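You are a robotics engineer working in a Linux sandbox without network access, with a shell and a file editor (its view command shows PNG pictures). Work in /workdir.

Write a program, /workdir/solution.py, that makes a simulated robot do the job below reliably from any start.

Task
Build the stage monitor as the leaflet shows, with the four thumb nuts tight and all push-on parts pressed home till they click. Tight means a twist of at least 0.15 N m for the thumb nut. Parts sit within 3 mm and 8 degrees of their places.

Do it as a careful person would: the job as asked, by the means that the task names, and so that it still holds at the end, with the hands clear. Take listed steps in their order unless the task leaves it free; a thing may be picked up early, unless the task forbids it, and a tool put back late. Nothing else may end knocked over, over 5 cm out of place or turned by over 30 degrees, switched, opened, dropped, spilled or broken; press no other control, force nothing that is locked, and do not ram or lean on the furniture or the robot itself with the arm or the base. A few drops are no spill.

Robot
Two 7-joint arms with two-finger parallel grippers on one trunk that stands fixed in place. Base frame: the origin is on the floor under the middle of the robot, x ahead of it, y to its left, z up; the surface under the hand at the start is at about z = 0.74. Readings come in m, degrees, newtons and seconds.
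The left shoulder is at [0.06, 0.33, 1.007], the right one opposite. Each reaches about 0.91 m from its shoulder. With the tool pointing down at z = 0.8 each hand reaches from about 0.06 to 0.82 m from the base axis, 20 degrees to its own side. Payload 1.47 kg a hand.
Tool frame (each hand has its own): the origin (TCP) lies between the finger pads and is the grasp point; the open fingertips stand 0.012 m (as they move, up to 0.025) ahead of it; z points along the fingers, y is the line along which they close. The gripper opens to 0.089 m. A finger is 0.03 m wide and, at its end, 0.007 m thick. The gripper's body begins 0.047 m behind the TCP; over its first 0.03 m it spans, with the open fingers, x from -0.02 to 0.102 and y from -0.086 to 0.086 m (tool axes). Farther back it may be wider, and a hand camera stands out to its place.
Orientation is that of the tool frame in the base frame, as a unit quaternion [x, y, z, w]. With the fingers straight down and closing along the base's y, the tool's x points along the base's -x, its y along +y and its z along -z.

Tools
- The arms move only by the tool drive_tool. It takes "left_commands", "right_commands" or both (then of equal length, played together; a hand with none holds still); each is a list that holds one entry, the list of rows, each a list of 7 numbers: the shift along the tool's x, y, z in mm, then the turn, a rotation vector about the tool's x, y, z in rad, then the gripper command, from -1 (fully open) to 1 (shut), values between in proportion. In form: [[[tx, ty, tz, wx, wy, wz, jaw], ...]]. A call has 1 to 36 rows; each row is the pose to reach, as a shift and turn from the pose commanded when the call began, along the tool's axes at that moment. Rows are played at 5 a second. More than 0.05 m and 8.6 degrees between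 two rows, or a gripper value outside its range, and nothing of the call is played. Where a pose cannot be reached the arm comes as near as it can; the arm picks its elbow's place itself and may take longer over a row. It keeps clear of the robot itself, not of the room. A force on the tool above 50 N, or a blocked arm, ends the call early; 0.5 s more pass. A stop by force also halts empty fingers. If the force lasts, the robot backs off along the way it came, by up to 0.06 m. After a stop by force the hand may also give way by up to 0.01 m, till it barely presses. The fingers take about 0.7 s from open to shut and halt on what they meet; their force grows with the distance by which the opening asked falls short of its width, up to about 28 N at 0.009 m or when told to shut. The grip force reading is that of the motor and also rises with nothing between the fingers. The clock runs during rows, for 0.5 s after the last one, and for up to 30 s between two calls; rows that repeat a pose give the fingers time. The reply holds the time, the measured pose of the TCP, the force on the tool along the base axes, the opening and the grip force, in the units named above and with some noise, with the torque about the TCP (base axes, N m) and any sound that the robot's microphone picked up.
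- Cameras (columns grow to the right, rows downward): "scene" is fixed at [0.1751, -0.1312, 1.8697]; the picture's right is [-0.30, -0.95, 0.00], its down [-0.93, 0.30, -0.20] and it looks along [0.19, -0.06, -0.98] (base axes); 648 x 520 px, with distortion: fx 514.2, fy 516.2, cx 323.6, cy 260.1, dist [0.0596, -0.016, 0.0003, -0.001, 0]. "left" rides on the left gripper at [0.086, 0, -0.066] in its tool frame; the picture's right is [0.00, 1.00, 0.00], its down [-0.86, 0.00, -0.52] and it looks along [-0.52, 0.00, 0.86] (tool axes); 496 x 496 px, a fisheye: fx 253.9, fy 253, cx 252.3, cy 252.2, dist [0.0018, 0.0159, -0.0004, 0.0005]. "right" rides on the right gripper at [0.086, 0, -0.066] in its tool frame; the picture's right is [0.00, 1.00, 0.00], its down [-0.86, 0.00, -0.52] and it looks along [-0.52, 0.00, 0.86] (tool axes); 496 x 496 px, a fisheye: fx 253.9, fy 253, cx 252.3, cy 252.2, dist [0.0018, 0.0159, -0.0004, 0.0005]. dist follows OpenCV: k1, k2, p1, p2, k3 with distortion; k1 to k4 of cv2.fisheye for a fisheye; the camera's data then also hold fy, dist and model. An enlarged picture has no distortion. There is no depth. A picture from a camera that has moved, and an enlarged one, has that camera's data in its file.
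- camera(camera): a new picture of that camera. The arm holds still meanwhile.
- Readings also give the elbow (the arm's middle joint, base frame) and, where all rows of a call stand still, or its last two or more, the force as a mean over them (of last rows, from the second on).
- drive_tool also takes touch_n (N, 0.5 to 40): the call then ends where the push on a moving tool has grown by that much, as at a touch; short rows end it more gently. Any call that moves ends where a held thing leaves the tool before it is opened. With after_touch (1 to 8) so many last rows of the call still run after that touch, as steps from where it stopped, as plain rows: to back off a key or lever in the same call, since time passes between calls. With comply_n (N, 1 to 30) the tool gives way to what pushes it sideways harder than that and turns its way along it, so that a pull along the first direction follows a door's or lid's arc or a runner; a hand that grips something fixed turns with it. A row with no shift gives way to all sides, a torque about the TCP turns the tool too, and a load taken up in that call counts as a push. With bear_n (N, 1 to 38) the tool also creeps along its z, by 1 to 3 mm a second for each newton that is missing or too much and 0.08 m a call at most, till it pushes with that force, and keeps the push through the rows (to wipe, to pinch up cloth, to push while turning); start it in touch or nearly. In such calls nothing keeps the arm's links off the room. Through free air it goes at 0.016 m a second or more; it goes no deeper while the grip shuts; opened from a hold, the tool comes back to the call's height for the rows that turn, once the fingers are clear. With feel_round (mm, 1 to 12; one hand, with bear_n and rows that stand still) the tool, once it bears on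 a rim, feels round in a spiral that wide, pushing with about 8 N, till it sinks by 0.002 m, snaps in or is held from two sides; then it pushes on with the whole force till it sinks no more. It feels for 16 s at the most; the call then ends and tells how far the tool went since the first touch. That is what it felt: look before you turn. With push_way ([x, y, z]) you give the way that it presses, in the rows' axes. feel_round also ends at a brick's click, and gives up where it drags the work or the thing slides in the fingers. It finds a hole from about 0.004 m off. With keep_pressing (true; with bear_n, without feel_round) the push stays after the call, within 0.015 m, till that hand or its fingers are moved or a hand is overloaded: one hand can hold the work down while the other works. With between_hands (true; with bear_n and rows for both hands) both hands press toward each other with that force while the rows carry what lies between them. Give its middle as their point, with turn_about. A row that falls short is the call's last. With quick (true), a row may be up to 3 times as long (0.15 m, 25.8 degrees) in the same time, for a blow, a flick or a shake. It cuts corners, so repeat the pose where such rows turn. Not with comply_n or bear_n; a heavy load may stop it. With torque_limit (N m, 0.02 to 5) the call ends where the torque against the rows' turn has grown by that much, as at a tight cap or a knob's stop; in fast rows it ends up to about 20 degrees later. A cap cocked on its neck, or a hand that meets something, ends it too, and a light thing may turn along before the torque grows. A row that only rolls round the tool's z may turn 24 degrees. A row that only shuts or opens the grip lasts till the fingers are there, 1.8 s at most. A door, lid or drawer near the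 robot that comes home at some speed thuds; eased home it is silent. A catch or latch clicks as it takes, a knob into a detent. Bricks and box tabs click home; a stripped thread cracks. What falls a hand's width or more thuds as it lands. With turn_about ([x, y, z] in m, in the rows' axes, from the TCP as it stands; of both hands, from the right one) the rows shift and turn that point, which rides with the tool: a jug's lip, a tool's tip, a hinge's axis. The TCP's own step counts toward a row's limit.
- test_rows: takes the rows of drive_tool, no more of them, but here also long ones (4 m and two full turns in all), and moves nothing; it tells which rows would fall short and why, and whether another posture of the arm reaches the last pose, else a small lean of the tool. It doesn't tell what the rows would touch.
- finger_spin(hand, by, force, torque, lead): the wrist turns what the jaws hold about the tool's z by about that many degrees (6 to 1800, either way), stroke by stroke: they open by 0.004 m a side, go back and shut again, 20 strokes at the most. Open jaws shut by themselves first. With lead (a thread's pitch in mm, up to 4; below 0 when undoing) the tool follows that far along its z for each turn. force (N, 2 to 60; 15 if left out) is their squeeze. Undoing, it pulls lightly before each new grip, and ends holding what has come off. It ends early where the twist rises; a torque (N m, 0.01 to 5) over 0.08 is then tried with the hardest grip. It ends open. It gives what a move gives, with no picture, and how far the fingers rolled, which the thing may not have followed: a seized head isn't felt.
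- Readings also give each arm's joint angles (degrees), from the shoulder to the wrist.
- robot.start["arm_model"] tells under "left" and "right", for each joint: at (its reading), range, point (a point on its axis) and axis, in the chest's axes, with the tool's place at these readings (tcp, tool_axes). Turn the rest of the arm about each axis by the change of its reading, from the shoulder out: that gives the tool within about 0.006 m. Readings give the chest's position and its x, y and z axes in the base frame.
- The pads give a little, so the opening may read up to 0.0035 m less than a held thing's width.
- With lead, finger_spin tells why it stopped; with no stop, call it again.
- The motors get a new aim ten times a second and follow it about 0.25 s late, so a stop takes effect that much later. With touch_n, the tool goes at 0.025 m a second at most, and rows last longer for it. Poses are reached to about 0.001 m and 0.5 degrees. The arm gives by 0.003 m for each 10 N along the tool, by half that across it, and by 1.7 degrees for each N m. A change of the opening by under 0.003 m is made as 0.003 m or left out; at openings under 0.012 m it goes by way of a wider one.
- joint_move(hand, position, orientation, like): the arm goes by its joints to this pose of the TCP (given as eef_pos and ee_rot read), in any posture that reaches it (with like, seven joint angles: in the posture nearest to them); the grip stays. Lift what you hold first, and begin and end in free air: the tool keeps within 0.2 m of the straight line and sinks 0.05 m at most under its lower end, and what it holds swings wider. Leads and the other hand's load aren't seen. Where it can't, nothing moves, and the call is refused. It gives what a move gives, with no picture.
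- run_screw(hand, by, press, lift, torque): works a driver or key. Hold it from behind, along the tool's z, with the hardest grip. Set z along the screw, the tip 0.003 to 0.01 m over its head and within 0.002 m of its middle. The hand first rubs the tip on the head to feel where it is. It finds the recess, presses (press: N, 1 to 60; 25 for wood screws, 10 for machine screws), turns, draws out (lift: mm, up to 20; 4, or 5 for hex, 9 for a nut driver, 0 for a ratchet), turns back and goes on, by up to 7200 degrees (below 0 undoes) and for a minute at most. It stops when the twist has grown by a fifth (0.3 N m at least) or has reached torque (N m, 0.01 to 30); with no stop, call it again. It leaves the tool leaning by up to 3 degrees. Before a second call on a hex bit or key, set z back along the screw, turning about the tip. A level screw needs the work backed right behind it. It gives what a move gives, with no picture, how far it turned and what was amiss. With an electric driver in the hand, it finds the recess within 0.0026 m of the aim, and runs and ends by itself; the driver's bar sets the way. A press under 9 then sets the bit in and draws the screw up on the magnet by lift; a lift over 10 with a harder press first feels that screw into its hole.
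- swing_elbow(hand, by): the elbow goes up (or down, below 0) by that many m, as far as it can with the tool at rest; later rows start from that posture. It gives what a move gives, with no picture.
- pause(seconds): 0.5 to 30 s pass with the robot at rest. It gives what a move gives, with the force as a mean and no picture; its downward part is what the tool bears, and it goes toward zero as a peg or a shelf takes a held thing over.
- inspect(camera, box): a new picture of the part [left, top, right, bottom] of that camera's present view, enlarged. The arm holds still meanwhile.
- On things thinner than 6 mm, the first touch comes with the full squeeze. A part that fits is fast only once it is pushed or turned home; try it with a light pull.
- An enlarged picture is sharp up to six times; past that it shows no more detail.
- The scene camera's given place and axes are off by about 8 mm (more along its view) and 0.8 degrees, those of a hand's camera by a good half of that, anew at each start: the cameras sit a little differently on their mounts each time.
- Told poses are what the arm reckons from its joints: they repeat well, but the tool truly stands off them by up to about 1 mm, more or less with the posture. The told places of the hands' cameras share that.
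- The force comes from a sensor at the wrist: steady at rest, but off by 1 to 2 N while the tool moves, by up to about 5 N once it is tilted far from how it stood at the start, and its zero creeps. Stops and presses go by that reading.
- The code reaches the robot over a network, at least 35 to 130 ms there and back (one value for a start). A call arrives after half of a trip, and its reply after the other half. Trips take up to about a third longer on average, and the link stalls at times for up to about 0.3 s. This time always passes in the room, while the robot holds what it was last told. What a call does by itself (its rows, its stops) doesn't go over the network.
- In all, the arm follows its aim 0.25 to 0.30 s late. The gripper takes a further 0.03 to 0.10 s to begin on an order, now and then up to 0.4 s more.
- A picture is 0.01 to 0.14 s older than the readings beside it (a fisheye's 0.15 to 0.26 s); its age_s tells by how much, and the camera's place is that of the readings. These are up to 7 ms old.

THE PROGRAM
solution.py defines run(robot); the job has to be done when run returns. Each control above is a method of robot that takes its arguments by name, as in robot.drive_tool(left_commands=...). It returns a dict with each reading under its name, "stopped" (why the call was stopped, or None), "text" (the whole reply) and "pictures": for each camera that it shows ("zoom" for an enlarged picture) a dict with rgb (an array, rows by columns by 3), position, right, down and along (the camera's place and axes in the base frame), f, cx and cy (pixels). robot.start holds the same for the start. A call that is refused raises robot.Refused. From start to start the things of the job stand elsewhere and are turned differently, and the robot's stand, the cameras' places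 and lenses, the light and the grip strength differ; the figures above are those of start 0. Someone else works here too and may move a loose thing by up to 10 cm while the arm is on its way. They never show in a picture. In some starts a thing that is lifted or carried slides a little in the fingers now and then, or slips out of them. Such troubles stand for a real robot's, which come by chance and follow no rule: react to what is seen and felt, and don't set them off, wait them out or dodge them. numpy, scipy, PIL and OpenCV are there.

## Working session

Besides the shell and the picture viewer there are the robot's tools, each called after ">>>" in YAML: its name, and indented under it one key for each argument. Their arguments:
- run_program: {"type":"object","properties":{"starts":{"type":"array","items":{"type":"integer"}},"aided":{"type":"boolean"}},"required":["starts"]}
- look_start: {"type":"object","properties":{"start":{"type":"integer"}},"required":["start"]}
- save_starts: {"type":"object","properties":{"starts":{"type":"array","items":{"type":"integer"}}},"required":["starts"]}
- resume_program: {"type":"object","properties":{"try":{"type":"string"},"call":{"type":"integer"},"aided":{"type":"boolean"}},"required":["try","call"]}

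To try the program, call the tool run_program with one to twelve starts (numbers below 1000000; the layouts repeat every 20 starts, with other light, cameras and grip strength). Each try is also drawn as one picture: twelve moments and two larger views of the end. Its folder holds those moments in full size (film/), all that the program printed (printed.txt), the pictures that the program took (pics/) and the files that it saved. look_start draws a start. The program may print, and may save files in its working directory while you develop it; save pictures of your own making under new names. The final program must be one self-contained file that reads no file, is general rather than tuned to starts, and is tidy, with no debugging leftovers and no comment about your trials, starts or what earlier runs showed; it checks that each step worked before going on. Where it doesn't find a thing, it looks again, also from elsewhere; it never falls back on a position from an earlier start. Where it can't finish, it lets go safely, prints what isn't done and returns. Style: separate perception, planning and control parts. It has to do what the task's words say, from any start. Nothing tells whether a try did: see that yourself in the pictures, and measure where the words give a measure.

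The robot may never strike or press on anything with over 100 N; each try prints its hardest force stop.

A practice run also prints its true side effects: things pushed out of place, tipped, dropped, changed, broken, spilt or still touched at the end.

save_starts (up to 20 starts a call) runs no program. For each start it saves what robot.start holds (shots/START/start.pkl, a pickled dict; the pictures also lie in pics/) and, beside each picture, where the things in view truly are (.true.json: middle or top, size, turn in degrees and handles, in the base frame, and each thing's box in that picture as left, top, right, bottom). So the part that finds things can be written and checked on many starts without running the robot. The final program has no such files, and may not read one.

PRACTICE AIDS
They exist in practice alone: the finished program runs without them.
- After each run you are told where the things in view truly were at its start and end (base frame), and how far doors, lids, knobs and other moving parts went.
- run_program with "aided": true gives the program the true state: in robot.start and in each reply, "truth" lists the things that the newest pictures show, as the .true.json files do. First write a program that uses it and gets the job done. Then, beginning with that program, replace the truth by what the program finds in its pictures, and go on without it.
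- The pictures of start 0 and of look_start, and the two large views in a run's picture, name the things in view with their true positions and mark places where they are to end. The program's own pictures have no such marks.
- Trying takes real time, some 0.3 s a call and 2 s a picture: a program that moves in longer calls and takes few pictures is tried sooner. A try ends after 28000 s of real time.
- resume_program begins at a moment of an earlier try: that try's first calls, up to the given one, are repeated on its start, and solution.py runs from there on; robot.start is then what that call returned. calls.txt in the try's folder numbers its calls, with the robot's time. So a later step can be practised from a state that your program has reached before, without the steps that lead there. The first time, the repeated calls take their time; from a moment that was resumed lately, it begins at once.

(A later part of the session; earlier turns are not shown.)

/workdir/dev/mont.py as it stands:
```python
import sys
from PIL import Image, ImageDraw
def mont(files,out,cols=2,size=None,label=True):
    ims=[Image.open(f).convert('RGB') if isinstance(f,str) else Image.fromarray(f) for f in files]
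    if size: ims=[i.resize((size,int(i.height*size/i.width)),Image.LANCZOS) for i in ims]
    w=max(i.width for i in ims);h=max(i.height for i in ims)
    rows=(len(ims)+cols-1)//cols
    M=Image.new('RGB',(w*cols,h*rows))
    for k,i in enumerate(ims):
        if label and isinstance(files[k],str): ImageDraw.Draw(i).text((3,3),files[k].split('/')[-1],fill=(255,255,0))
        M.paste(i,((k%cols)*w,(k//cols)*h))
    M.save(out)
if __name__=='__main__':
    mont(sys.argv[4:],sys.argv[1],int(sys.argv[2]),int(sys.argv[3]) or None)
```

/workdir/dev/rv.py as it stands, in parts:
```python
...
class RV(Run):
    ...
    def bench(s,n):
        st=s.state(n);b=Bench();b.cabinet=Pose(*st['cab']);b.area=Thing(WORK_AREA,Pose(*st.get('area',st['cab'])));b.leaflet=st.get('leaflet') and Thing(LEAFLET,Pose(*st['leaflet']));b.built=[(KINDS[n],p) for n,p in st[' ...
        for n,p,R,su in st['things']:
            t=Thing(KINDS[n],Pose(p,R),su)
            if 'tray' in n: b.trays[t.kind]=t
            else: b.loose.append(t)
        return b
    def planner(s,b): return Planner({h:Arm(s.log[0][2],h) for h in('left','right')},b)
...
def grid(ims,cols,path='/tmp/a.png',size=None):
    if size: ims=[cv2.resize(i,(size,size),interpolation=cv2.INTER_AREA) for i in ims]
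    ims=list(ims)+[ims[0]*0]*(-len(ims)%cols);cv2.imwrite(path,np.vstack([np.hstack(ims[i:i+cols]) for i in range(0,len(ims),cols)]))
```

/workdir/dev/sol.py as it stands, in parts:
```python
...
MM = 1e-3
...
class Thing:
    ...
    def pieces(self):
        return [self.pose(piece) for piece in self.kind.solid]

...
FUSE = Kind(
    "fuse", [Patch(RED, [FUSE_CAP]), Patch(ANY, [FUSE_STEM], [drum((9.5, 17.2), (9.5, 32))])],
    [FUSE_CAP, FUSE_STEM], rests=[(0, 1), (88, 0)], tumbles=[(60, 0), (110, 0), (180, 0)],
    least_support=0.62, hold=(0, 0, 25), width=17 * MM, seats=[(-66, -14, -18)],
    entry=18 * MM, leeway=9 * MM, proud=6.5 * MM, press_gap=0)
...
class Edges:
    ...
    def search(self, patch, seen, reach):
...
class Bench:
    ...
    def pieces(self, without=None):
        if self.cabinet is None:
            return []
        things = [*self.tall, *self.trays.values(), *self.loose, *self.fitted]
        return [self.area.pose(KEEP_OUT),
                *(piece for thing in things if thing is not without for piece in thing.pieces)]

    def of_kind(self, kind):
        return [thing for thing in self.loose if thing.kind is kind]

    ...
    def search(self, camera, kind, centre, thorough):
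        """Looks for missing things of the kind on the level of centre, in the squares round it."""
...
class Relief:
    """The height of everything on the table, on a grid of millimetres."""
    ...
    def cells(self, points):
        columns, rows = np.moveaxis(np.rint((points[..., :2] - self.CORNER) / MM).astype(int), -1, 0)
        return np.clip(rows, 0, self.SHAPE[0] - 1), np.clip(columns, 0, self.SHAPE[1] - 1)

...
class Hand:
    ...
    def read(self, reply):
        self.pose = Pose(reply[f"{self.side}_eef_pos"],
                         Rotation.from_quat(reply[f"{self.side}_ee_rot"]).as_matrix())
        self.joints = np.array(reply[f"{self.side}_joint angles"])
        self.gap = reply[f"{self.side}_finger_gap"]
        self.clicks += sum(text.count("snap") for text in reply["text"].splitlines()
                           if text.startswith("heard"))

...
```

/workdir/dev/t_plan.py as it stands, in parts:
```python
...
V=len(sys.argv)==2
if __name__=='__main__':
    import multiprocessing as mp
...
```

```bash
cd /workdir; cat src/c1_view.py src/c2_find.py
```

```text
# ======================================================================================
# Perception
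# ======================================================================================

class View:
    """One picture of a hand's camera, with the lens and the fingers that show in it."""

    def __init__(self, picture, tool, gap, mount, gains):
        axes = np.transpose([picture["right"], picture["down"], picture["along"]])
        told = Pose(picture["position"], Rotation.from_matrix(axes).as_matrix())
        self.tool, self.camera = tool, told.nudged(mount)
        self.gap, self.gains, self.rgb = gap, np.float32(gains), picture["rgb"]
        self.focal = np.array([picture["f"], picture.get("fy", picture["f"])])
        self.centre = np.array([picture["cx"], picture["cy"]])
        self.fisheye = picture["dist"] if picture.get("model") == "fisheye" else None

    def pixels(self, points):
        """Where points given in the camera's frame appear."""
        if self.fisheye is None:
            return points[..., :2] / np.maximum(points[..., 2:], 1e-6) * self.focal + self.centre
        radius = np.maximum(np.hypot(points[..., 0], points[..., 1]), 1e-9)
        angle = np.arctan2(radius, points[..., 2])
        bent = angle * np.polyval([*self.fisheye[::-1], 1], angle ** 2)
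        return points[..., :2] * (bent / radius)[..., None] * self.focal + self.centre

    def project(self, points):
        return self.pixels(self.camera.local(points))

    def colours(self, pixels):
        """Balanced colours at a 2-D array of pixels."""
        return cv2.remap(self.rgb, np.float32(pixels), None, cv2.INTER_LINEAR) * self.gains

    def frames(self, pixels):
        """Which pixels lie in the picture."""
        inside = ((pixels > 1) & (pixels < np.array(self.rgb.shape[1::-1]) - 2)).all(-1)
        if self.fisheye is not None:
            inside &= np.linalg.norm((pixels - self.centre) / self.focal, axis=-1) < 1.05
        return inside

    def unhidden(self, points, margin=1.5 * MM):
        """Which points, given in the camera's frame, are clear of the hand itself."""
        to_camera = self.camera.inverse() @ self.tool
        flat = points[..., :2] / np.maximum(points[..., 2:], 1e-6)
        clear = flat[..., 1] < 0.7
        for piece in map(to_camera, finger_pieces(self.gap)):
            clear &= beyond_hull(piece[:, :2] / piece[:, 2:], flat) > margin / 0.11
        return clear


def beyond_hull(corners, points):
    """About how far 2-D points lie outside the convex hull of corners; below 0 within it."""
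    hull = corners[cv2.convexHull(np.float32(corners), returnPoints=False)[:, 0]]
    normals = unit(np.roll(hull, -1, 0) - hull) @ [[0, -1], [1, 0]]
    return (points @ normals.T - (hull * normals).sum(1)).max(-1)


def outline(pieces, eye, spacing, behind=()):
    """Points on the silhouette of convex pieces, and the outward direction at each."""
    middle = np.vstack(pieces).mean(0)
    sight = Pose(eye, turn_onto(UP, unit(middle - eye)))
    step = spacing / np.linalg.norm(middle - eye)

    def flatten(points):
        local = sight.local(points)
        return local[:, :2] / np.maximum(local[:, 2:], 1e-3)

    flats, found = [flatten(piece) for piece in (*pieces, *behind)], []
    for piece, flat in zip(pieces, flats):
        order = cv2.convexHull(np.float32(flat), returnPoints=False)[:, 0]
        order = np.r_[order, order[0]]
        sides = np.diff(flat[order], axis=0)
        run = np.r_[0, np.cumsum(np.linalg.norm(sides, axis=1))]
        count = int(np.clip(run[-1] / step, 16, 120))
        at = (np.arange(count) + 0.5) * run[-1] / count
        points = np.transpose([np.interp(at, run, column) for column in piece[order].T])
        side = np.searchsorted(run, at) - 1
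        normals = unit(sides[side]) @ [[0, -1], [1, 0]]
        outside = flatten(points) + normals * step * 0.4
        keep = np.ones(count, bool)
        for other in flats:
            if other is not flat:
                keep &= beyond_hull(other, outside) > 0
        outward = unit(np.cross(points - eye, np.diff(piece[order], axis=0)[side]))
        outward *= np.sign((outward * (normals @ sight.R.T[:2])).sum(1))[:, None]
        found.append(np.c_[points, outward][keep])
    found = np.vstack(found)
    return found[:, :3], found[:, 3:]


class Edges:
    """The edges that a view shows near the outlines of patches that stand at a given pose."""

    def __init__(self, view, patches, seen, reach):
        self.view = view
        found = [self.search(patch, seen, reach) for patch in patches
                 if patch.shows_to(seen.inverse().p)]
        self.points, self.normals, self.levels, self.found = map(np.concatenate, zip(*found))
        self.weights = np.concatenate([np.full(len(f[0]), 1 / (len(f[0]) + 30)) for f in found])

    def search(self, patch, seen, reach):
        view = self.view
        points, outward = outline(patch.pieces, seen.inverse().p, 1.2 * MM, patch.behind)
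        here, outward = seen(points), outward @ seen.R.T
        pixels = view.pixels(here)
        across = (view.pixels(here + outward * 1e-4) - pixels) / 1e-4
        keep = view.frames(pixels) & view.unhidden(here)
        points, pixels, across = points[keep], pixels[keep], across[keep]
        if not len(points):
            return points, pixels, np.zeros(0), np.zeros(0, bool)
        along = view.pixels(here[keep] + np.cross(unit(here), outward)[keep] * 1e-4) - pixels
        normals = unit(along) @ [[0, -1], [1, 0]]
        normals /= (normals * across).sum(1)[:, None]
        pixel = 1 / np.median(np.linalg.norm(across, axis=1))
        step = max(0.6 * pixel, reach / 16)
        reach = max(reach, 2.5 * pixel, 1.2 * MM * patch.slack)
        offsets = np.arange(-reach - 3 * step, reach + 3.5 * step, step)
        probes = pixels[:, None] + offsets[:, None] * across[:, None]
        rgb = sum(view.colours(probes + k * unit(along)[:, None]) for k in (-1.5, 0, 1.5)) / 3
        rgb = ndimage.gaussian_filter1d(rgb, 1.3, axis=1, mode="nearest")
        drop = -np.gradient(patch.tone.measure(rgb), axis=1) * 4
        if not patch.tone.signed:
            drop = np.linalg.norm(drop, axis=-1)
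        inner = drop[:, 1:-1]
        peaks = (inner >= drop[:, :-2]) & (inner > drop[:, 2:]) & (inner > 0.06)
        peaks &= view.frames(probes[:, 1:-1])
        merit = peaks * inner / (1 + (offsets[1:-1] / reach) ** 2 * 2)
        best, rows = merit.argmax(1) + 1, np.arange(len(points))
        before, top, after = (drop[rows, best + k] for k in (-1, 0, 1))
        shift = 0.5 * (before - after) / np.minimum(before - 2 * top + after, -1e-9)
        levels = (pixels * normals).sum(1) + offsets[best] + np.clip(shift, -1, 1) * step
        return points, normals / patch.slack, levels / patch.slack, peaks.any(1)

    def misses(self, seen):
        """How far each outline point lies outside its edge; a miss of 1 m where it has none."""
        pixels = self.view.pixels(seen(self.points))
        return np.where(self.found, (pixels * self.normals).sum(1) - self.levels, 1.0)

    def support(self, seen):
        """The share of the visible outline that lies on an edge; small patches count more."""
        tolerance = 0.7 * np.maximum(np.linalg.norm(seen(self.points), axis=1) / self.view.focal[0], MM)
        return (abs(self.misses(seen)) < tolerance) @ self.weights / max(self.weights.sum(), 0.3)


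def fit_outlines(patches, views, place, spread, reach):
    """Finds the x for which place(view, x), a pose in the camera's frame, fits all views.

    spread holds how far each entry of x may be from 0. Gives x and, for each view, the
    share of the visible outline that lies on an edge.
    """
    spread = np.array(spread, float)
    x, moves = np.zeros(len(spread)), np.diag(spread)[spread > 0]
    reaches = [reach]
    while reaches[-1] > 1.3 * MM or len(reaches) < 3:
        reaches.append(max(reaches[-1] * 0.6, 1.2 * MM))
    for reach in reaches:
        edges = [Edges(view, patches, place(view, x), reach) for view in views]

        def misses(x):
            return np.concatenate([e.misses(place(e.view, x)) for e in edges])

        miss = misses(x)
        J = np.transpose([(misses(x + move * 1e-3) - miss) * 1e3 for move in moves])
        so_far, step = x[spread > 0] / spread[spread > 0], np.zeros(len(moves))
        for scale in reach * np.array([1, 0.5, 0.3, 0.2, 0.2]):
            weights = (miss < 0.5) / (1 + ((miss + J @ step) / scale) ** 2) ** 2 / (5 * scale) ** 2
            step = -np.linalg.solve(J.T * weights @ J + np.eye(len(moves)),
                                    J.T * weights @ miss + so_far)
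        x = x + step @ moves
    return x, np.array([e.support(place(e.view, x)) for e in edges])


def adjust(thing, views, pivot, spread, reach):
    """The thing fitted to the views; spread is in mm and degrees, along and about the pivot's axes."""
    offset = pivot.inverse() @ thing.pose
    x, support = fit_outlines(thing.kind.looks(thing.pose), views,
                              lambda view, x: view.camera.inverse() @ pivot.nudged(x) @ offset,
                              np.r_[np.array(spread[:3]) * MM, np.radians(spread[3:])], reach)
    return Thing(thing.kind, pivot.nudged(x) @ offset, min(support.mean(), support[-1]))


def best(things):
    return max(things, key=lambda thing: thing.support)


def calibrate(views, cabinet, spread):
    """The camera's offset on its mount, and the cabinet's pose, from views at several headings."""
    def place(view, x):
        return view.camera.nudged(x[:6]).inverse() @ cabinet.nudged(x[6:])

    spreads = [0.01] * 3 + [0.02] * 3 + [spread, spread, 0, 0, 0, spread * 10]
    x, support = fit_outlines(CABINET.patches, views, place, spreads, 14 * MM)
    return x[:6], cabinet.nudged(x[6:]), support


def colour_gains(view, cabinet):
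    """Channel gains that give the baffle its usual colour."""
    points = cabinet(block(np.arange(-85, 86, 5), np.arange(-40, 6, 5), (0,)))
    pixels = view.project(points[view.unhidden(view.camera.local(points), 0.005)])
    return np.float32(view.gains * WOOD / np.median(view.colours(pixels[None])[0], axis=0))


def plan_view(view, centre, half, grain):
    """The picture laid on the level plane through centre, and where it shows that plane."""
    count = int(np.ceil(half / grain))
    ticks = (np.arange(4 * count + 2) - 2 * count - 0.5) * grain / 2
    x, y = np.meshgrid(ticks, ticks)
    points = view.camera.local(centre + np.dstack([x, y, np.zeros_like(x)]))
    pixels = view.pixels(points)
    rgb = cv2.resize(view.colours(pixels), None, fx=0.5, fy=0.5, interpolation=cv2.INTER_AREA)
    return rgb, view.frames(pixels[::2, ::2]) & view.unhidden(points[::2, ::2], 5 * MM)


def edge_directions(rgb, tone):
    """Per pixel a complex number of size up to 1: the way out of the tone's material.

    Where the tone has no sign, the two sides are alike, so the angle is doubled.
    """
    layers = np.maximum(tone.measure(rgb), tone.least)
    down, right = np.gradient(cv2.GaussianBlur(np.float32(layers), (0, 0), 1.1), axis=(0, 1))
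    slope = -(right + 1j * down)
    if not tone.signed:
        squared = (slope ** 2).mean(-1)
        return squared / (abs(squared) + 0.012 ** 2)
    return slope / np.hypot(abs(slope), 0.02)


def resting_poses(kind, rest, centre):
    """The kind in every heading, with its middle over centre, at rest on the level of centre."""
    tilt, lift = rest
    span = 360 if tilt % 180 else kind.symmetry
    count = int(np.ceil(np.radians(span) * kind.size / (2.4 * kind.grain))) or 1
    for yaw in np.arange(count) * span / count:
        R = turn_z(yaw) @ turn([np.radians(tilt), 0, 0])
        foot = 0 if kind is CABINET else (kind.corners @ R.T)[:, 2].min()
        yield Pose(centre - np.r_[(R @ kind.middle)[:2], foot - lift * MM], R)


def stencils(kind, pose, eye, plane, wing):
    """By tone, the edge directions that the kind would show in a plan view round plane."""
    def laid_flat(points):
        points = pose(points)
        flat = eye + (points - eye) * (plane[2] - eye[2]) / (points[:, 2:] - eye[2]) - plane
        return (flat[:, 0] + 1j * flat[:, 1]) / kind.grain

    patches = [patch for patch in kind.looks(pose) if patch.shows_to(pose.local(eye))]
    drawn = {patch.tone: np.zeros((2 * wing + 1,) * 2, complex) for patch in patches}
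    for patch in patches:
        points, outward = outline(patch.pieces, pose.local(eye), kind.grain, patch.behind)
        at = laid_flat(points)
        along = laid_flat(points + np.cross(unit(points - pose.local(eye)), outward) * MM) - at
        cells = [np.clip(np.rint(v).astype(int) + wing, 0, 2 * wing) for v in (at.imag, at.real)]
        across = 1j * along / abs(along)
        np.add.at(drawn[patch.tone], tuple(cells), across if patch.tone.signed else across ** 2)
    total = sum(abs(stencil).sum() for stencil in drawn.values())
    return {tone: stencil / total for tone, stencil in drawn.items()}


def two_layers(image):
    return np.float32(np.dstack([image.real, image.imag]))


def match(kind, view, centre, radius, least, rests=None):
    """Guesses at the kind in the square round centre whose outlines score at least so much."""
    plane = centre + UP * max(kind.middle[2], 0)
    wing = int(1.5 * kind.size / kind.grain) + 2
    rgb, shown = plan_view(view, plane, radius + wing * kind.grain, kind.grain)
    main = kind.patches[0].tone
    if main.signed and (shown & (main.measure(rgb) > main.least + 0.08)).sum() < 20:
        return []
    fields = {tone: two_layers(edge_directions(rgb, tone) * shown)
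              for tone in {patch.tone for patch in (*kind.patches, *kind.lying)}}
    guesses = []
    for rest in rests or kind.rests:
        poses = list(resting_poses(kind, rest, centre))
        scores = np.array([
            sum(cv2.matchTemplate(fields[tone], two_layers(stencil), cv2.TM_CCORR)
                for tone, stencil in stencils(kind, pose, view.camera.p, plane, wing).items())
            for pose in poses])
        peaks = scores >= ndimage.maximum_filter(scores, (9, 7, 7), mode=("wrap", "nearest", "nearest"))
        for k, i, j in np.argwhere(peaks & (scores > least)):
            shift = (np.array([j, i]) - scores.shape[1] // 2) * kind.grain
            guesses.append(Thing(kind, poses[k].shifted([*shift, 0]), scores[k, i, j]))
    return sorted(guesses, key=lambda guess: -guess.support)


def refine(thing, views, reach, rise=1.5):
    """A thing at rest, fitted to the views; it may be higher or lower than thought by rise mm."""
    lean = 8 if 15 < thing.tilt < 165 else 1 if thing.kind.hold else 0
    return adjust(thing, views, Pose(thing.middle), (10, 10, rise, lean, lean, 8), reach)


def identify(kind, view, point, level, rests):
    """Fits of the kind, at rest on that level, where a close view shows the point; best first."""
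    fits, ray = [], point - view.camera.p
    for rest in rests:
        height = next(resting_poses(kind, rest, UP * level))(kind.middle)[2]
        centre = point + ray * (height - point[2]) / ray[2]
        guesses = match(kind, view, np.r_[centre[:2], level], 0.008 + kind.size / 5, 0.2, [rest])
        fits += [refine(guess, [view], 2.2 * kind.grain) for guess in guesses[:3]
                 if guess.support > guesses[0].support - 0.15]
    return sorted(fits, key=oddness)


def oddness(thing):
    """Lower for a better fit; of two that look alike, the one that is the right way up wins."""
    return thing.tilt / 1800 - thing.support


def triangulate(thing, views, level):
    """The thing in whatever pose agrees best with close views from several sides."""
    kind, starts = thing.kind, [thing]
    rests = [(tilt, 0) for tilt in range(0, 181, 20) if tilt < max(*kind.rests, *kind.tumbles)[0] + 20]
    for view in views:
        for fit in identify(kind, view, thing.middle, level, rests)[:3]:
            nearer = unit(view.camera.p - fit.middle)
            starts += [Thing(kind, fit.pose.shifted(nearer * step * MM)) for step in (0, 6, 12, 20)]
    fits = [adjust(start, views, Pose(start.middle), (5, 5, 5, 15, 15, 15), 4 * MM) for start in starts]
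    return min(fits, key=oddness)


def find_leaflet(views, cabinet):
    """The leaflet that stands behind the cabinet, known by its white margins, or None."""
    grain, half = 4 * MM, 0.32
    centre = cabinet.at_height(TABLE).p + (0.14 + half, 0, 0)
    margins = False
    for view in views:
        rgb, shown = plan_view(view, centre, half, grain)
        level = rgb.min(-1)
        grey = shown & (level > 0.8 * rgb.max(-1)) & (level > 0.6 * WOOD.min())
        busy = cv2.morphologyEx(np.log(level + 20), cv2.MORPH_GRADIENT, np.ones((3, 3))) > 0.15
        thin = level > 1.25 * cv2.morphologyEx(level, cv2.MORPH_OPEN, np.ones((9, 9)))
        margins |= grey & busy & thin
    groups = ndimage.label(ndimage.binary_dilation(margins, iterations=2))[0] * margins
    sizes = np.bincount(groups.ravel())[1:]
    if not len(sizes) or sizes.max() < 300:
        return None
    cells = np.argwhere(groups == sizes.argmax() + 1)[:, ::-1] - len(margins) // 2
    points = centre + np.c_[cells * grain, np.zeros(len(cells))]

    def foot(heading):
        local = points @ turn_z(heading)
        return local[local[:, 0] < np.percentile(local[:, 0], 0.3) + 0.012]

    heading = max(np.arange(-35, 35.1, 0.5), key=lambda heading: len(foot(heading)))
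    low, high = foot(heading).min(0), foot(heading).max(0)
    return Thing(LEAFLET, Pose(R=turn_z(heading)) @ Pose((low[0], (low[1] + high[1]) / 2, TABLE)))
```

```bash
cd /workdir; for k in 20 21 22 29 30 32 33 38; do echo "--- $k"; awk '/==== fuse/{f=1} f' runs/017_start$k/log.txt | grep -E '====|PICK|DRAG|SETDOWN|>>|LETGO|gauge|admit' | head -12 | cut -c1-170; done; grep -h -B2 -A2 "left the tool" runs/017_start2[012]/log.txt | head -30 | cut -c1-250
```

```text
--- 20
# ==== fuse (-66, -14, -18) call 297 t 489
# DRAG fuse [482 -612 753] t90 s0.89 [10.0 17.3 0.0] h90 [0.0 0.0 24.3]
# admit fuse [484 -613 754] t91 s0.91
# DRAG fuse [484 -613 754] t91 s0.91 [10.0 17.3 0.0] h90 [0.0 0.0 24.3]
# admit fuse [484 -614 755] t91 s0.91
# DRAG fuse [484 -614 755] t91 s0.91 [10.0 17.3 0.0] h90 [0.0 0.0 24.3]
# admit fuse [486 -614 755] t88 s0.90
# DRAG fuse [486 -614 755] t88 s0.90 [5.2 19.3 0.0] h90 [0.0 0.0 24.3]
# admit fuse [486 -615 754] t85 s0.82
# DRAG fuse [486 -615 754] t85 s0.82 [10.0 17.3 0.0] h90 [0.0 0.0 24.3]
# >> fuse: it still lies awkwardly
# ==== fuse (-66, -14, -18) call 501 t 774
--- 21
# ==== fuse (-66, -14, -18) call 303 t 476
# PICK r [521 -598 753] t88 c1.6(g0.6 p1.0 u0.0) gap27 h8/27 t2/2 lift0.0
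# SETDOWN [476.0 -493.5 752.9]
# LETGO fuse [490 -487 753] t88 s1.00 above aim -0.6
# admit fuse [490 -484 754] t88 s0.91
# PICK r [490 -484 754] t88 c2.0(g1.1 p0.0 u0.5) gap27 h-154/150 t2/90 lift1.8
# >> fuse: the cabinet is not where it was
# SETDOWN [475.2 -491.1 752.8]
# LETGO fuse [489 -484 752] t88 s1.00 above aim -70.1
# ==== fuse (-66, -14, -18) call 379 t 615
# admit fuse [489 -484 754] t91 s0.88
# PICK r [489 -484 754] t91 c2.3(g1.4 p0.0 u0.5) gap27 h-154/150 t1/90 lift0.0
--- 22
# ==== fuse (-66, -14, -18) call 340 t 562
# PICK r [646 -489 749] t86 c2.0(g1.3 p0.0 u0.5) gap27 h116/135 t8/78 lift1.6
# >> fuse: the cabinet is not where it was
# SETDOWN [638.8 -474.7 748.3]
# LETGO fuse [645 -489 749] t86 s1.00 above aim -74.1
# ==== fuse (-66, -14, -18) call 366 t 618
# admit fuse [648 -489 749] t90 s0.82
# PICK r [648 -489 749] t90 c3.0(g1.4 p0.3 u1.0) gap27 h115/150 t0/90 lift0.0
# >> fuse: the cabinet is not where it was
# SETDOWN [641.1 -474.5 749.0]
# LETGO fuse [648 -489 749] t90 s1.00 above aim -72.7
# ==== fuse (-66, -14, -18) call 419 t 714
--- 29
# ==== fuse (-66, -14, -18) call 267 t 456
# DRAG fuse [460 -552 753] t89 s0.84 [19.3 -5.2 0.0] h0 [0.0 0.0 24.3]
# admit fuse [460 -550 754] t85 s0.80
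# PICK r [460 -550 754] t85 c6.3(g1.0 p3.0 u1.8) gap23 h-1/-44 t7/78 lift5.5
# LETGO fuse [480 -220 843] t1 s1.00 above aim 5.0
# gauge 6.4 clicks 0
# gauge 0.4 clicks 1
# >> Not done: the tweeter at (0, -60) mm on the cabinet is in its seat but not shown to be fast.
--- 30
# ==== fuse (-66, -14, -18) call 300 t 501
# DRAG fuse [630 -540 758] t105 s0.78 [50.0 0.0 0.0] h0 [0.0 0.0 24.3]
# admit port tube [567 -479 763] t85 s0.96
# admit fuse [640 -540 756] t30 s0.95
# PICK r [640 -540 756] t30 c1.0(g0.8 p0.0 u0.0) gap27 h180/-105 t30/0 lift0.0
# LETGO fuse [425 -219 843] t1 s1.00 above aim 5.5
# gauge 5.1 clicks 0
# gauge 0.2 clicks 1
# >> Not done: the tweeter at (0, -60) mm on the cabinet is in its seat but not shown to be fast.
--- 32
# ==== fuse (-66, -14, -18) call 281 t 466
# DRAG fuse [402 -630 756] t98 s0.85 [-5.2 19.3 0.0] h0 [0.0 0.0 24.3]
# admit fuse [408 -621 754] t87 s0.90
# DRAG fuse [408 -621 754] t87 s0.90 [-17.3 10.0 0.0] h0 [0.0 0.0 24.3]
# >> fuse: it is no longer where it was
# ==== fuse (-66, -14, -18) call 337 t 550
# admit fuse [318 -610 755] t85 s0.90
# PICK r [318 -610 755] t85 c2.9(g1.3 p0.8 u0.5) gap27 h-22/136 t7/78 lift1.6
# >> fuse: the cabinet is not where it was
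# SETDOWN [332.3 -615.8 753.6]
# LETGO fuse [318 -610 755] t85 s1.00 above aim -68.4
# ==== fuse (-66, -14, -18) call 395 t 634
--- 33
# ==== fuse (-66, -14, -18) call 270 t 457
# PICK r [492 -680 753] t90 c4.8(g1.4 p3.0 u0.3) gap27 h-61/-75 t0/2 lift0.0
# SETDOWN [339.5 -707.7 752.9]
# LETGO fuse [335 -692 753] t88 s1.00 above aim -0.3
# admit fuse [335 -693 754] t89 s0.84
# PICK r [335 -693 754] t89 c3.0(g1.0 p0.0 u1.7) gap27 h-75/121 t11/78 lift5.5
# >> fuse: the cabinet is not where it was
# SETDOWN [339.3 -708.0 754.2]
# LETGO fuse [335 -692 754] t90 s1.00 above aim -67.6
# ==== fuse (-66, -14, -18) call 346 t 600
# admit fuse [335 -693 754] t89 s0.84
# PICK r [335 -693 754] t89 c3.6(g1.0 p0.3 u2.0) gap27 h-75/121 t11/78 lift5.5
--- 38
# ==== fuse (-66, -14, -18) call 271 t 437
# DRAG fuse [477 -671 753] t88 s0.79 [-48.3 12.9 0.0] h-30 [0.0 0.0 24.3]
# admit fuse [475 -672 755] t88 s0.90
# DRAG fuse [475 -672 755] t88 s0.90 [-48.3 12.9 0.0] h-30 [0.0 0.0 24.3]
# admit fuse [475 -672 755] t89 s0.91
# DRAG fuse [475 -672 755] t89 s0.91 [-48.3 12.9 0.0] h-30 [0.0 0.0 24.3]
# admit fuse [475 -672 756] t88 s0.90
# DRAG fuse [475 -672 756] t88 s0.90 [-48.3 12.9 0.0] h15 [0.0 0.0 24.3]
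# admit fuse [474 -672 754] t88 s0.90
# DRAG fuse [474 -672 754] t88 s0.90 [-48.3 12.9 0.0] h-60 [0.0 0.0 24.3]
# >> fuse: it still lies awkwardly
# ==== fuse (-66, -14, -18) call 461 t 702
164 233 r drive p [444.0, -263.9, 874.8] h-60 t0 F [-3, -1, 7] gap 28.0 {'touch_n': 38} TOUCH 
165 238 r drive p [447.2, -262.2, 873.9] h-60 t1 F [-4, -1, 7] gap 34.4  stopped in row 21 (right hand): the force on the tool passed its limit at 53 N (the readings are from after th 
166 239 r drive p [448.8, -262.3, 878.2] h-60 t1 F [0, 0, 0] gap 32.0  stopped in row 2 (right hand): the held thing left the tool; the commanded pose is now the measured one 
# >> tweeter: the right hand's move ended early: stopped in row 2 (right hand): the held thing left the tool; the commanded pose is now the measured one
167 242 r drive p [448.8, -262.2, 917.9] h-60 t1 F [0, 0, 0] gap 32.0 {'touch_n': 15}  
168 244 r drive p [448.6, -262.6, 945.2] h-60 t1 F [0, 0, 0] gap 32.0   
--
238 380 r drive p [445.3, -265.8, 874.7] h-105 t0 F [-3, -1, 7] gap 28.5 {'touch_n': 38} TOUCH 
239 384 r drive p [448.4, -267.0, 874.3] h-105 t1 F [-6, 0, 8] gap 33.3  stopped in row 21 (right hand): the force on the tool passed its limit at 54 N (the readings are from after th 
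240 385 r drive p [449.3, -267.0, 878.1] h-105 t1 F [0, 0, 1] gap 32.0  stopped in row 2 (right hand): the held thing left the tool; the commanded pose is now the measured one 
# >> tweeter: the right hand's move ended early: stopped in row 2 (right hand): the held thing left the tool; the commanded pose is now the measured one
241 388 r drive p [449.1, -266.8, 918.0] h-105 t1 F [0, 0, 0] gap 32.0 {'touch_n': 15}  
242 390 r drive p [449.6, -267.0, 945.4] h-105 t1 F [0, 0, 0] gap 32.0   
--
#    feel 5 short -0.1 side [-0.1 -0.1] 
96 107 r drive p [636.9, -445.7, 787.1] h-121 t0 F [0, 0, 0] gap 49.8   
97 109 r drive p [606.7, -390.5, 876.2] h-121 t0 F [-1, 0, 0] gap 0.0  stopped in row 5 (right hand): the held thing left the tool; the commanded pose is now the measured one 
# >> tweeter: the right hand's move ended early: stopped in row 5 (right hand): the held thing left the tool; the commanded pose is now the measured one
# LETGO tweeter [607 -390 849] t1 s1.00 above aim 13.4
98 110 r drive p [606.9, -390.5, 876.0] h-121 t0 F [0, 0, 0] gap 60.0   
--
225 321 r drive p [545.1, -265.4, 874.1] h-90 t0 F [-2, 0, 3] gap 31.5 {'touch_n': 38} TOUCH 
226 327 r drive p [548.3, -265.3, 873.9] h-90 t1 F [-4, 0, 4] gap 33.8  stopped in row 25 (right hand): the force on the tool passed its limit at 52 N (the readings are from after th 
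227 327 r drive p [548.6, -265.9, 879.9] h-90 t1 F [-1, 0, 0] gap 31.9  stopped in row 2 (right hand): the held thing left the tool; the commanded pose is now the measured one 
# >> tweeter: the right hand's move ended early: stopped in row 2 (right hand): the held thing left the tool; the commanded pose is now the measured one
228 330 r drive p [548.7, -266.2, 919.7] h-90 t1 F [0, 0, 0] gap 31.9 {'touch_n': 15}  
229 332 r drive p [549.1, -265.5, 944.9] h-90 t1 F [0, 0, 0] gap 31.9   
--
302 483 r drive p [442.4, -264.2, 874.2] h-0 t0 F [-1, 0, 4] gap 31.8 {'touch_n': 38} TOUCH 
303 488 r drive p [444.2, -264.8, 874.3] h-0 t1 F [-3, 0, 8] gap 28.7  stopped in row 19 (right hand): the force on the tool passed its limit at 54 N (the readings are from after th 
```

```bash
cd /workdir; cat dev/wrap.py dev/data.py dev/ed.py; ls runs | tail -12; cat /tmp/x.py
```

```text
# ---------------------------------------------------------------- dev logging
import pickle as _pk, time as _tm, traceback as _tb
class Logged:
    def __init__(s,r):
        s._r=r;s.start=r.start;s.Refused=r.Refused;s.n=0;s.t=r.start['t'];s.log=[('start',{},s.strip(r.start))];s.f=open('log.txt','w');s.w0=_tm.time();s.notes=[]
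        Logged.me=s
    def strip(s,r):
        o={k:v for k,v in r.items() if k!='pictures'}
        o['pictures']={c:{k:v for k,v in p.items() if k!='rgb'} for c,p in r.get('pictures',{}).items()}
        return o
    def say(s,*a): s.f.write('# '+' '.join(map(str,a))+'\n');s.f.flush()
    def note(s,tag,**kw): s.notes.append((s.n,tag,kw))
    def save(s,end=True):
        _pk.dump((s.log,s.notes),open('log.pkl','wb'));end and s.say('wall %.0f sim %.0f calls %d'%(_tm.time()-s.w0,s.t,s.n))
    def __getattr__(s,k):
        def f(**kw):
            try: r=getattr(s._r,k)(**kw)
            except s.Refused as e:
                s.say('REFUSED',k,str(e)[:300]);raise
            s.n+=1;s.t=r.get('t',s.t);s.log.append((k,kw,s.strip(r)))
            if k not in('camera','inspect'):
                h=kw.get('hand') or ('left' if 'left_commands' in kw else 'right')
                ex=[l[:200] for l in r['text'].split('\n') if not l.startswith(('left_','right_','chest','t:','stops so far','stopped in row','truth')) and 'joints allow' not in l]
                st=r['stopped'];st='' if not st else 'TOUCH' if 'changed' in st else st[:110]
                R=Rotation.from_quat(r[h+'_ee_rot']).as_matrix() if h+'_ee_rot' in r else None
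                if R is not None: s.f.write('%d %.0f %s %s p %s h%.0f t%.0f F %s gap %.1f %s %s %s\n'%(s.n,s.t,h[0],k[:5],np.round(np.array(r[h+'_eef_pos'])*1e3,1).tolist(),bearing(R[:,0]),angle_between(R[:,2],-UP),np.round(r[h+'_contact_force']).astype(int).tolist(),r[h+'_finger_gap']*1e3,{a:b for a,b in kw.items() if a not in('hand','position','orientation','like','left_commands','right_commands')} or '',st,ex or ''));s.f.flush()
            return r
        return f
def say(*a): Logged.me.say(*a)
def note(tag,**kw): Logged.me.note(tag,**kw)
_inner=run
_print=print
def print(*a):
    say('>>',*a)
def run(robot):
    robot=Logged(robot)
    try: _inner(robot)
    except Exception:
        say(_tb.format_exc());_print(_tb.format_exc())
    finally: robot.save()
import pickle,glob,os,numpy as np,cv2
np.set_printoptions(suppress=True,precision=2,linewidth=170)
class Run:
    def __init__(s,d):
        s.d=d;s.log,s.notes=pickle.load(open(d+'/log.pkl','rb'))
        fs=sorted((f for f in glob.glob(d+'/pics/*.png') if not os.path.basename(f).startswith('000')),key=lambda f:int(os.path.basename(f).split('_')[0]))
        s.files=dict(zip([n for n,l in enumerate(s.log) if l[0] in('camera','inspect')],fs))
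    def pic(s,n):
        (c,p),=s.log[n][2]['pictures'].items();p=dict(p)
        p['rgb']=cv2.imread(s.files[n])[...,::-1].copy();return p
    def tagged(s,tag,side=None): return [n for n,t,k in s.notes if t==tag and (side is None or k.get('side')==side)]
    def truth(s,n=None):
        g=lambda r:(lambda t:t['things'] if isinstance(t,dict) else t)(r.get('truth') or [])
        if n is not None: return g(s.log[n][2])
        o={}
        for k,a,r in s.log:
            for t in g(r): o[t['name'],tuple(t['centre'])]=t
        return list(o.values())
def survey(k): return Run(glob.glob('/workdir/runs/01[12]_start%d'%k)[0])
def sub(f,a,b):
    f='/workdir/src/'+f;s=open(f).read();assert s.count(a)==1,(f,a,s.count(a));open(f,'w').write(s.replace(a,b))
def between(f,a,b,new):
    """replace from marker a up to (not including) marker b; b=None: to the end"""
    f='/workdir/src/'+f;s=open(f).read();assert s.count(a)==1,(f,a,s.count(a));i=s.index(a);j=len(s) if b is None else s.index(b,i+1)
    open(f,'w').write(s[:i]+new+s[j:])
016_start6
016_start7
016_start8
016_start9
017_start20
017_start21
017_start22
017_start29
017_start30
017_start32
017_start33
017_start38
LEAFLET_ORDER[:]=[TWEETER,FUSE]
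```

```bash
cd /workdir/dev; cat > t_hm.py <<'E'
from rv import *
def fuse_state(k):
    r=RV('017_start%d'%k);n=[n for n,t,s in r.notes if t=='state']
    txt=open(r.d+'/log.txt').read();import re
    n=int(re.search(r'==== fuse.* call (\d+)',txt)[1]);b=r.bench(n);return r,b,r.planner(b)
def hm(b,t,extra=(),half=60,s=4):
    rel=Relief(b.pieces(without=t));r,c=rel.cells(t.middle)
    h=rel.heights[r-half:r+half,c-half:c+half];im=cv2.applyColorMap(np.uint8(np.clip((h-.74)/.03,0,1)*255),cv2.COLORMAP_VIRIDIS);im=cv2.resize(im,None,fx=s,fy=s,interpolation=0)
    for ps,col in [(t.pieces,(0,0,255)),*extra]:
        for p in ps:
            q=np.int32(((p[:,:2]-rel.CORNER)/MM-[c-half,r-half]+.5)*s);cv2.polylines(im,[cv2.convexHull(q)],True,col,1)
    return im
if __name__=='__main__':
    ims=[]
    for k in (20,21,22,29,30,32,33,38):
        r,b,P=fuse_state(k);t=b.of_kind(FUSE)[0];im=hm(b,t);cv2.putText(im,str(k),(5,25),0,.8,(255,255,255),2);ims.append(im)
    grid(ims,4)
E
python3 t_hm.py
```

```text
(no output)
```

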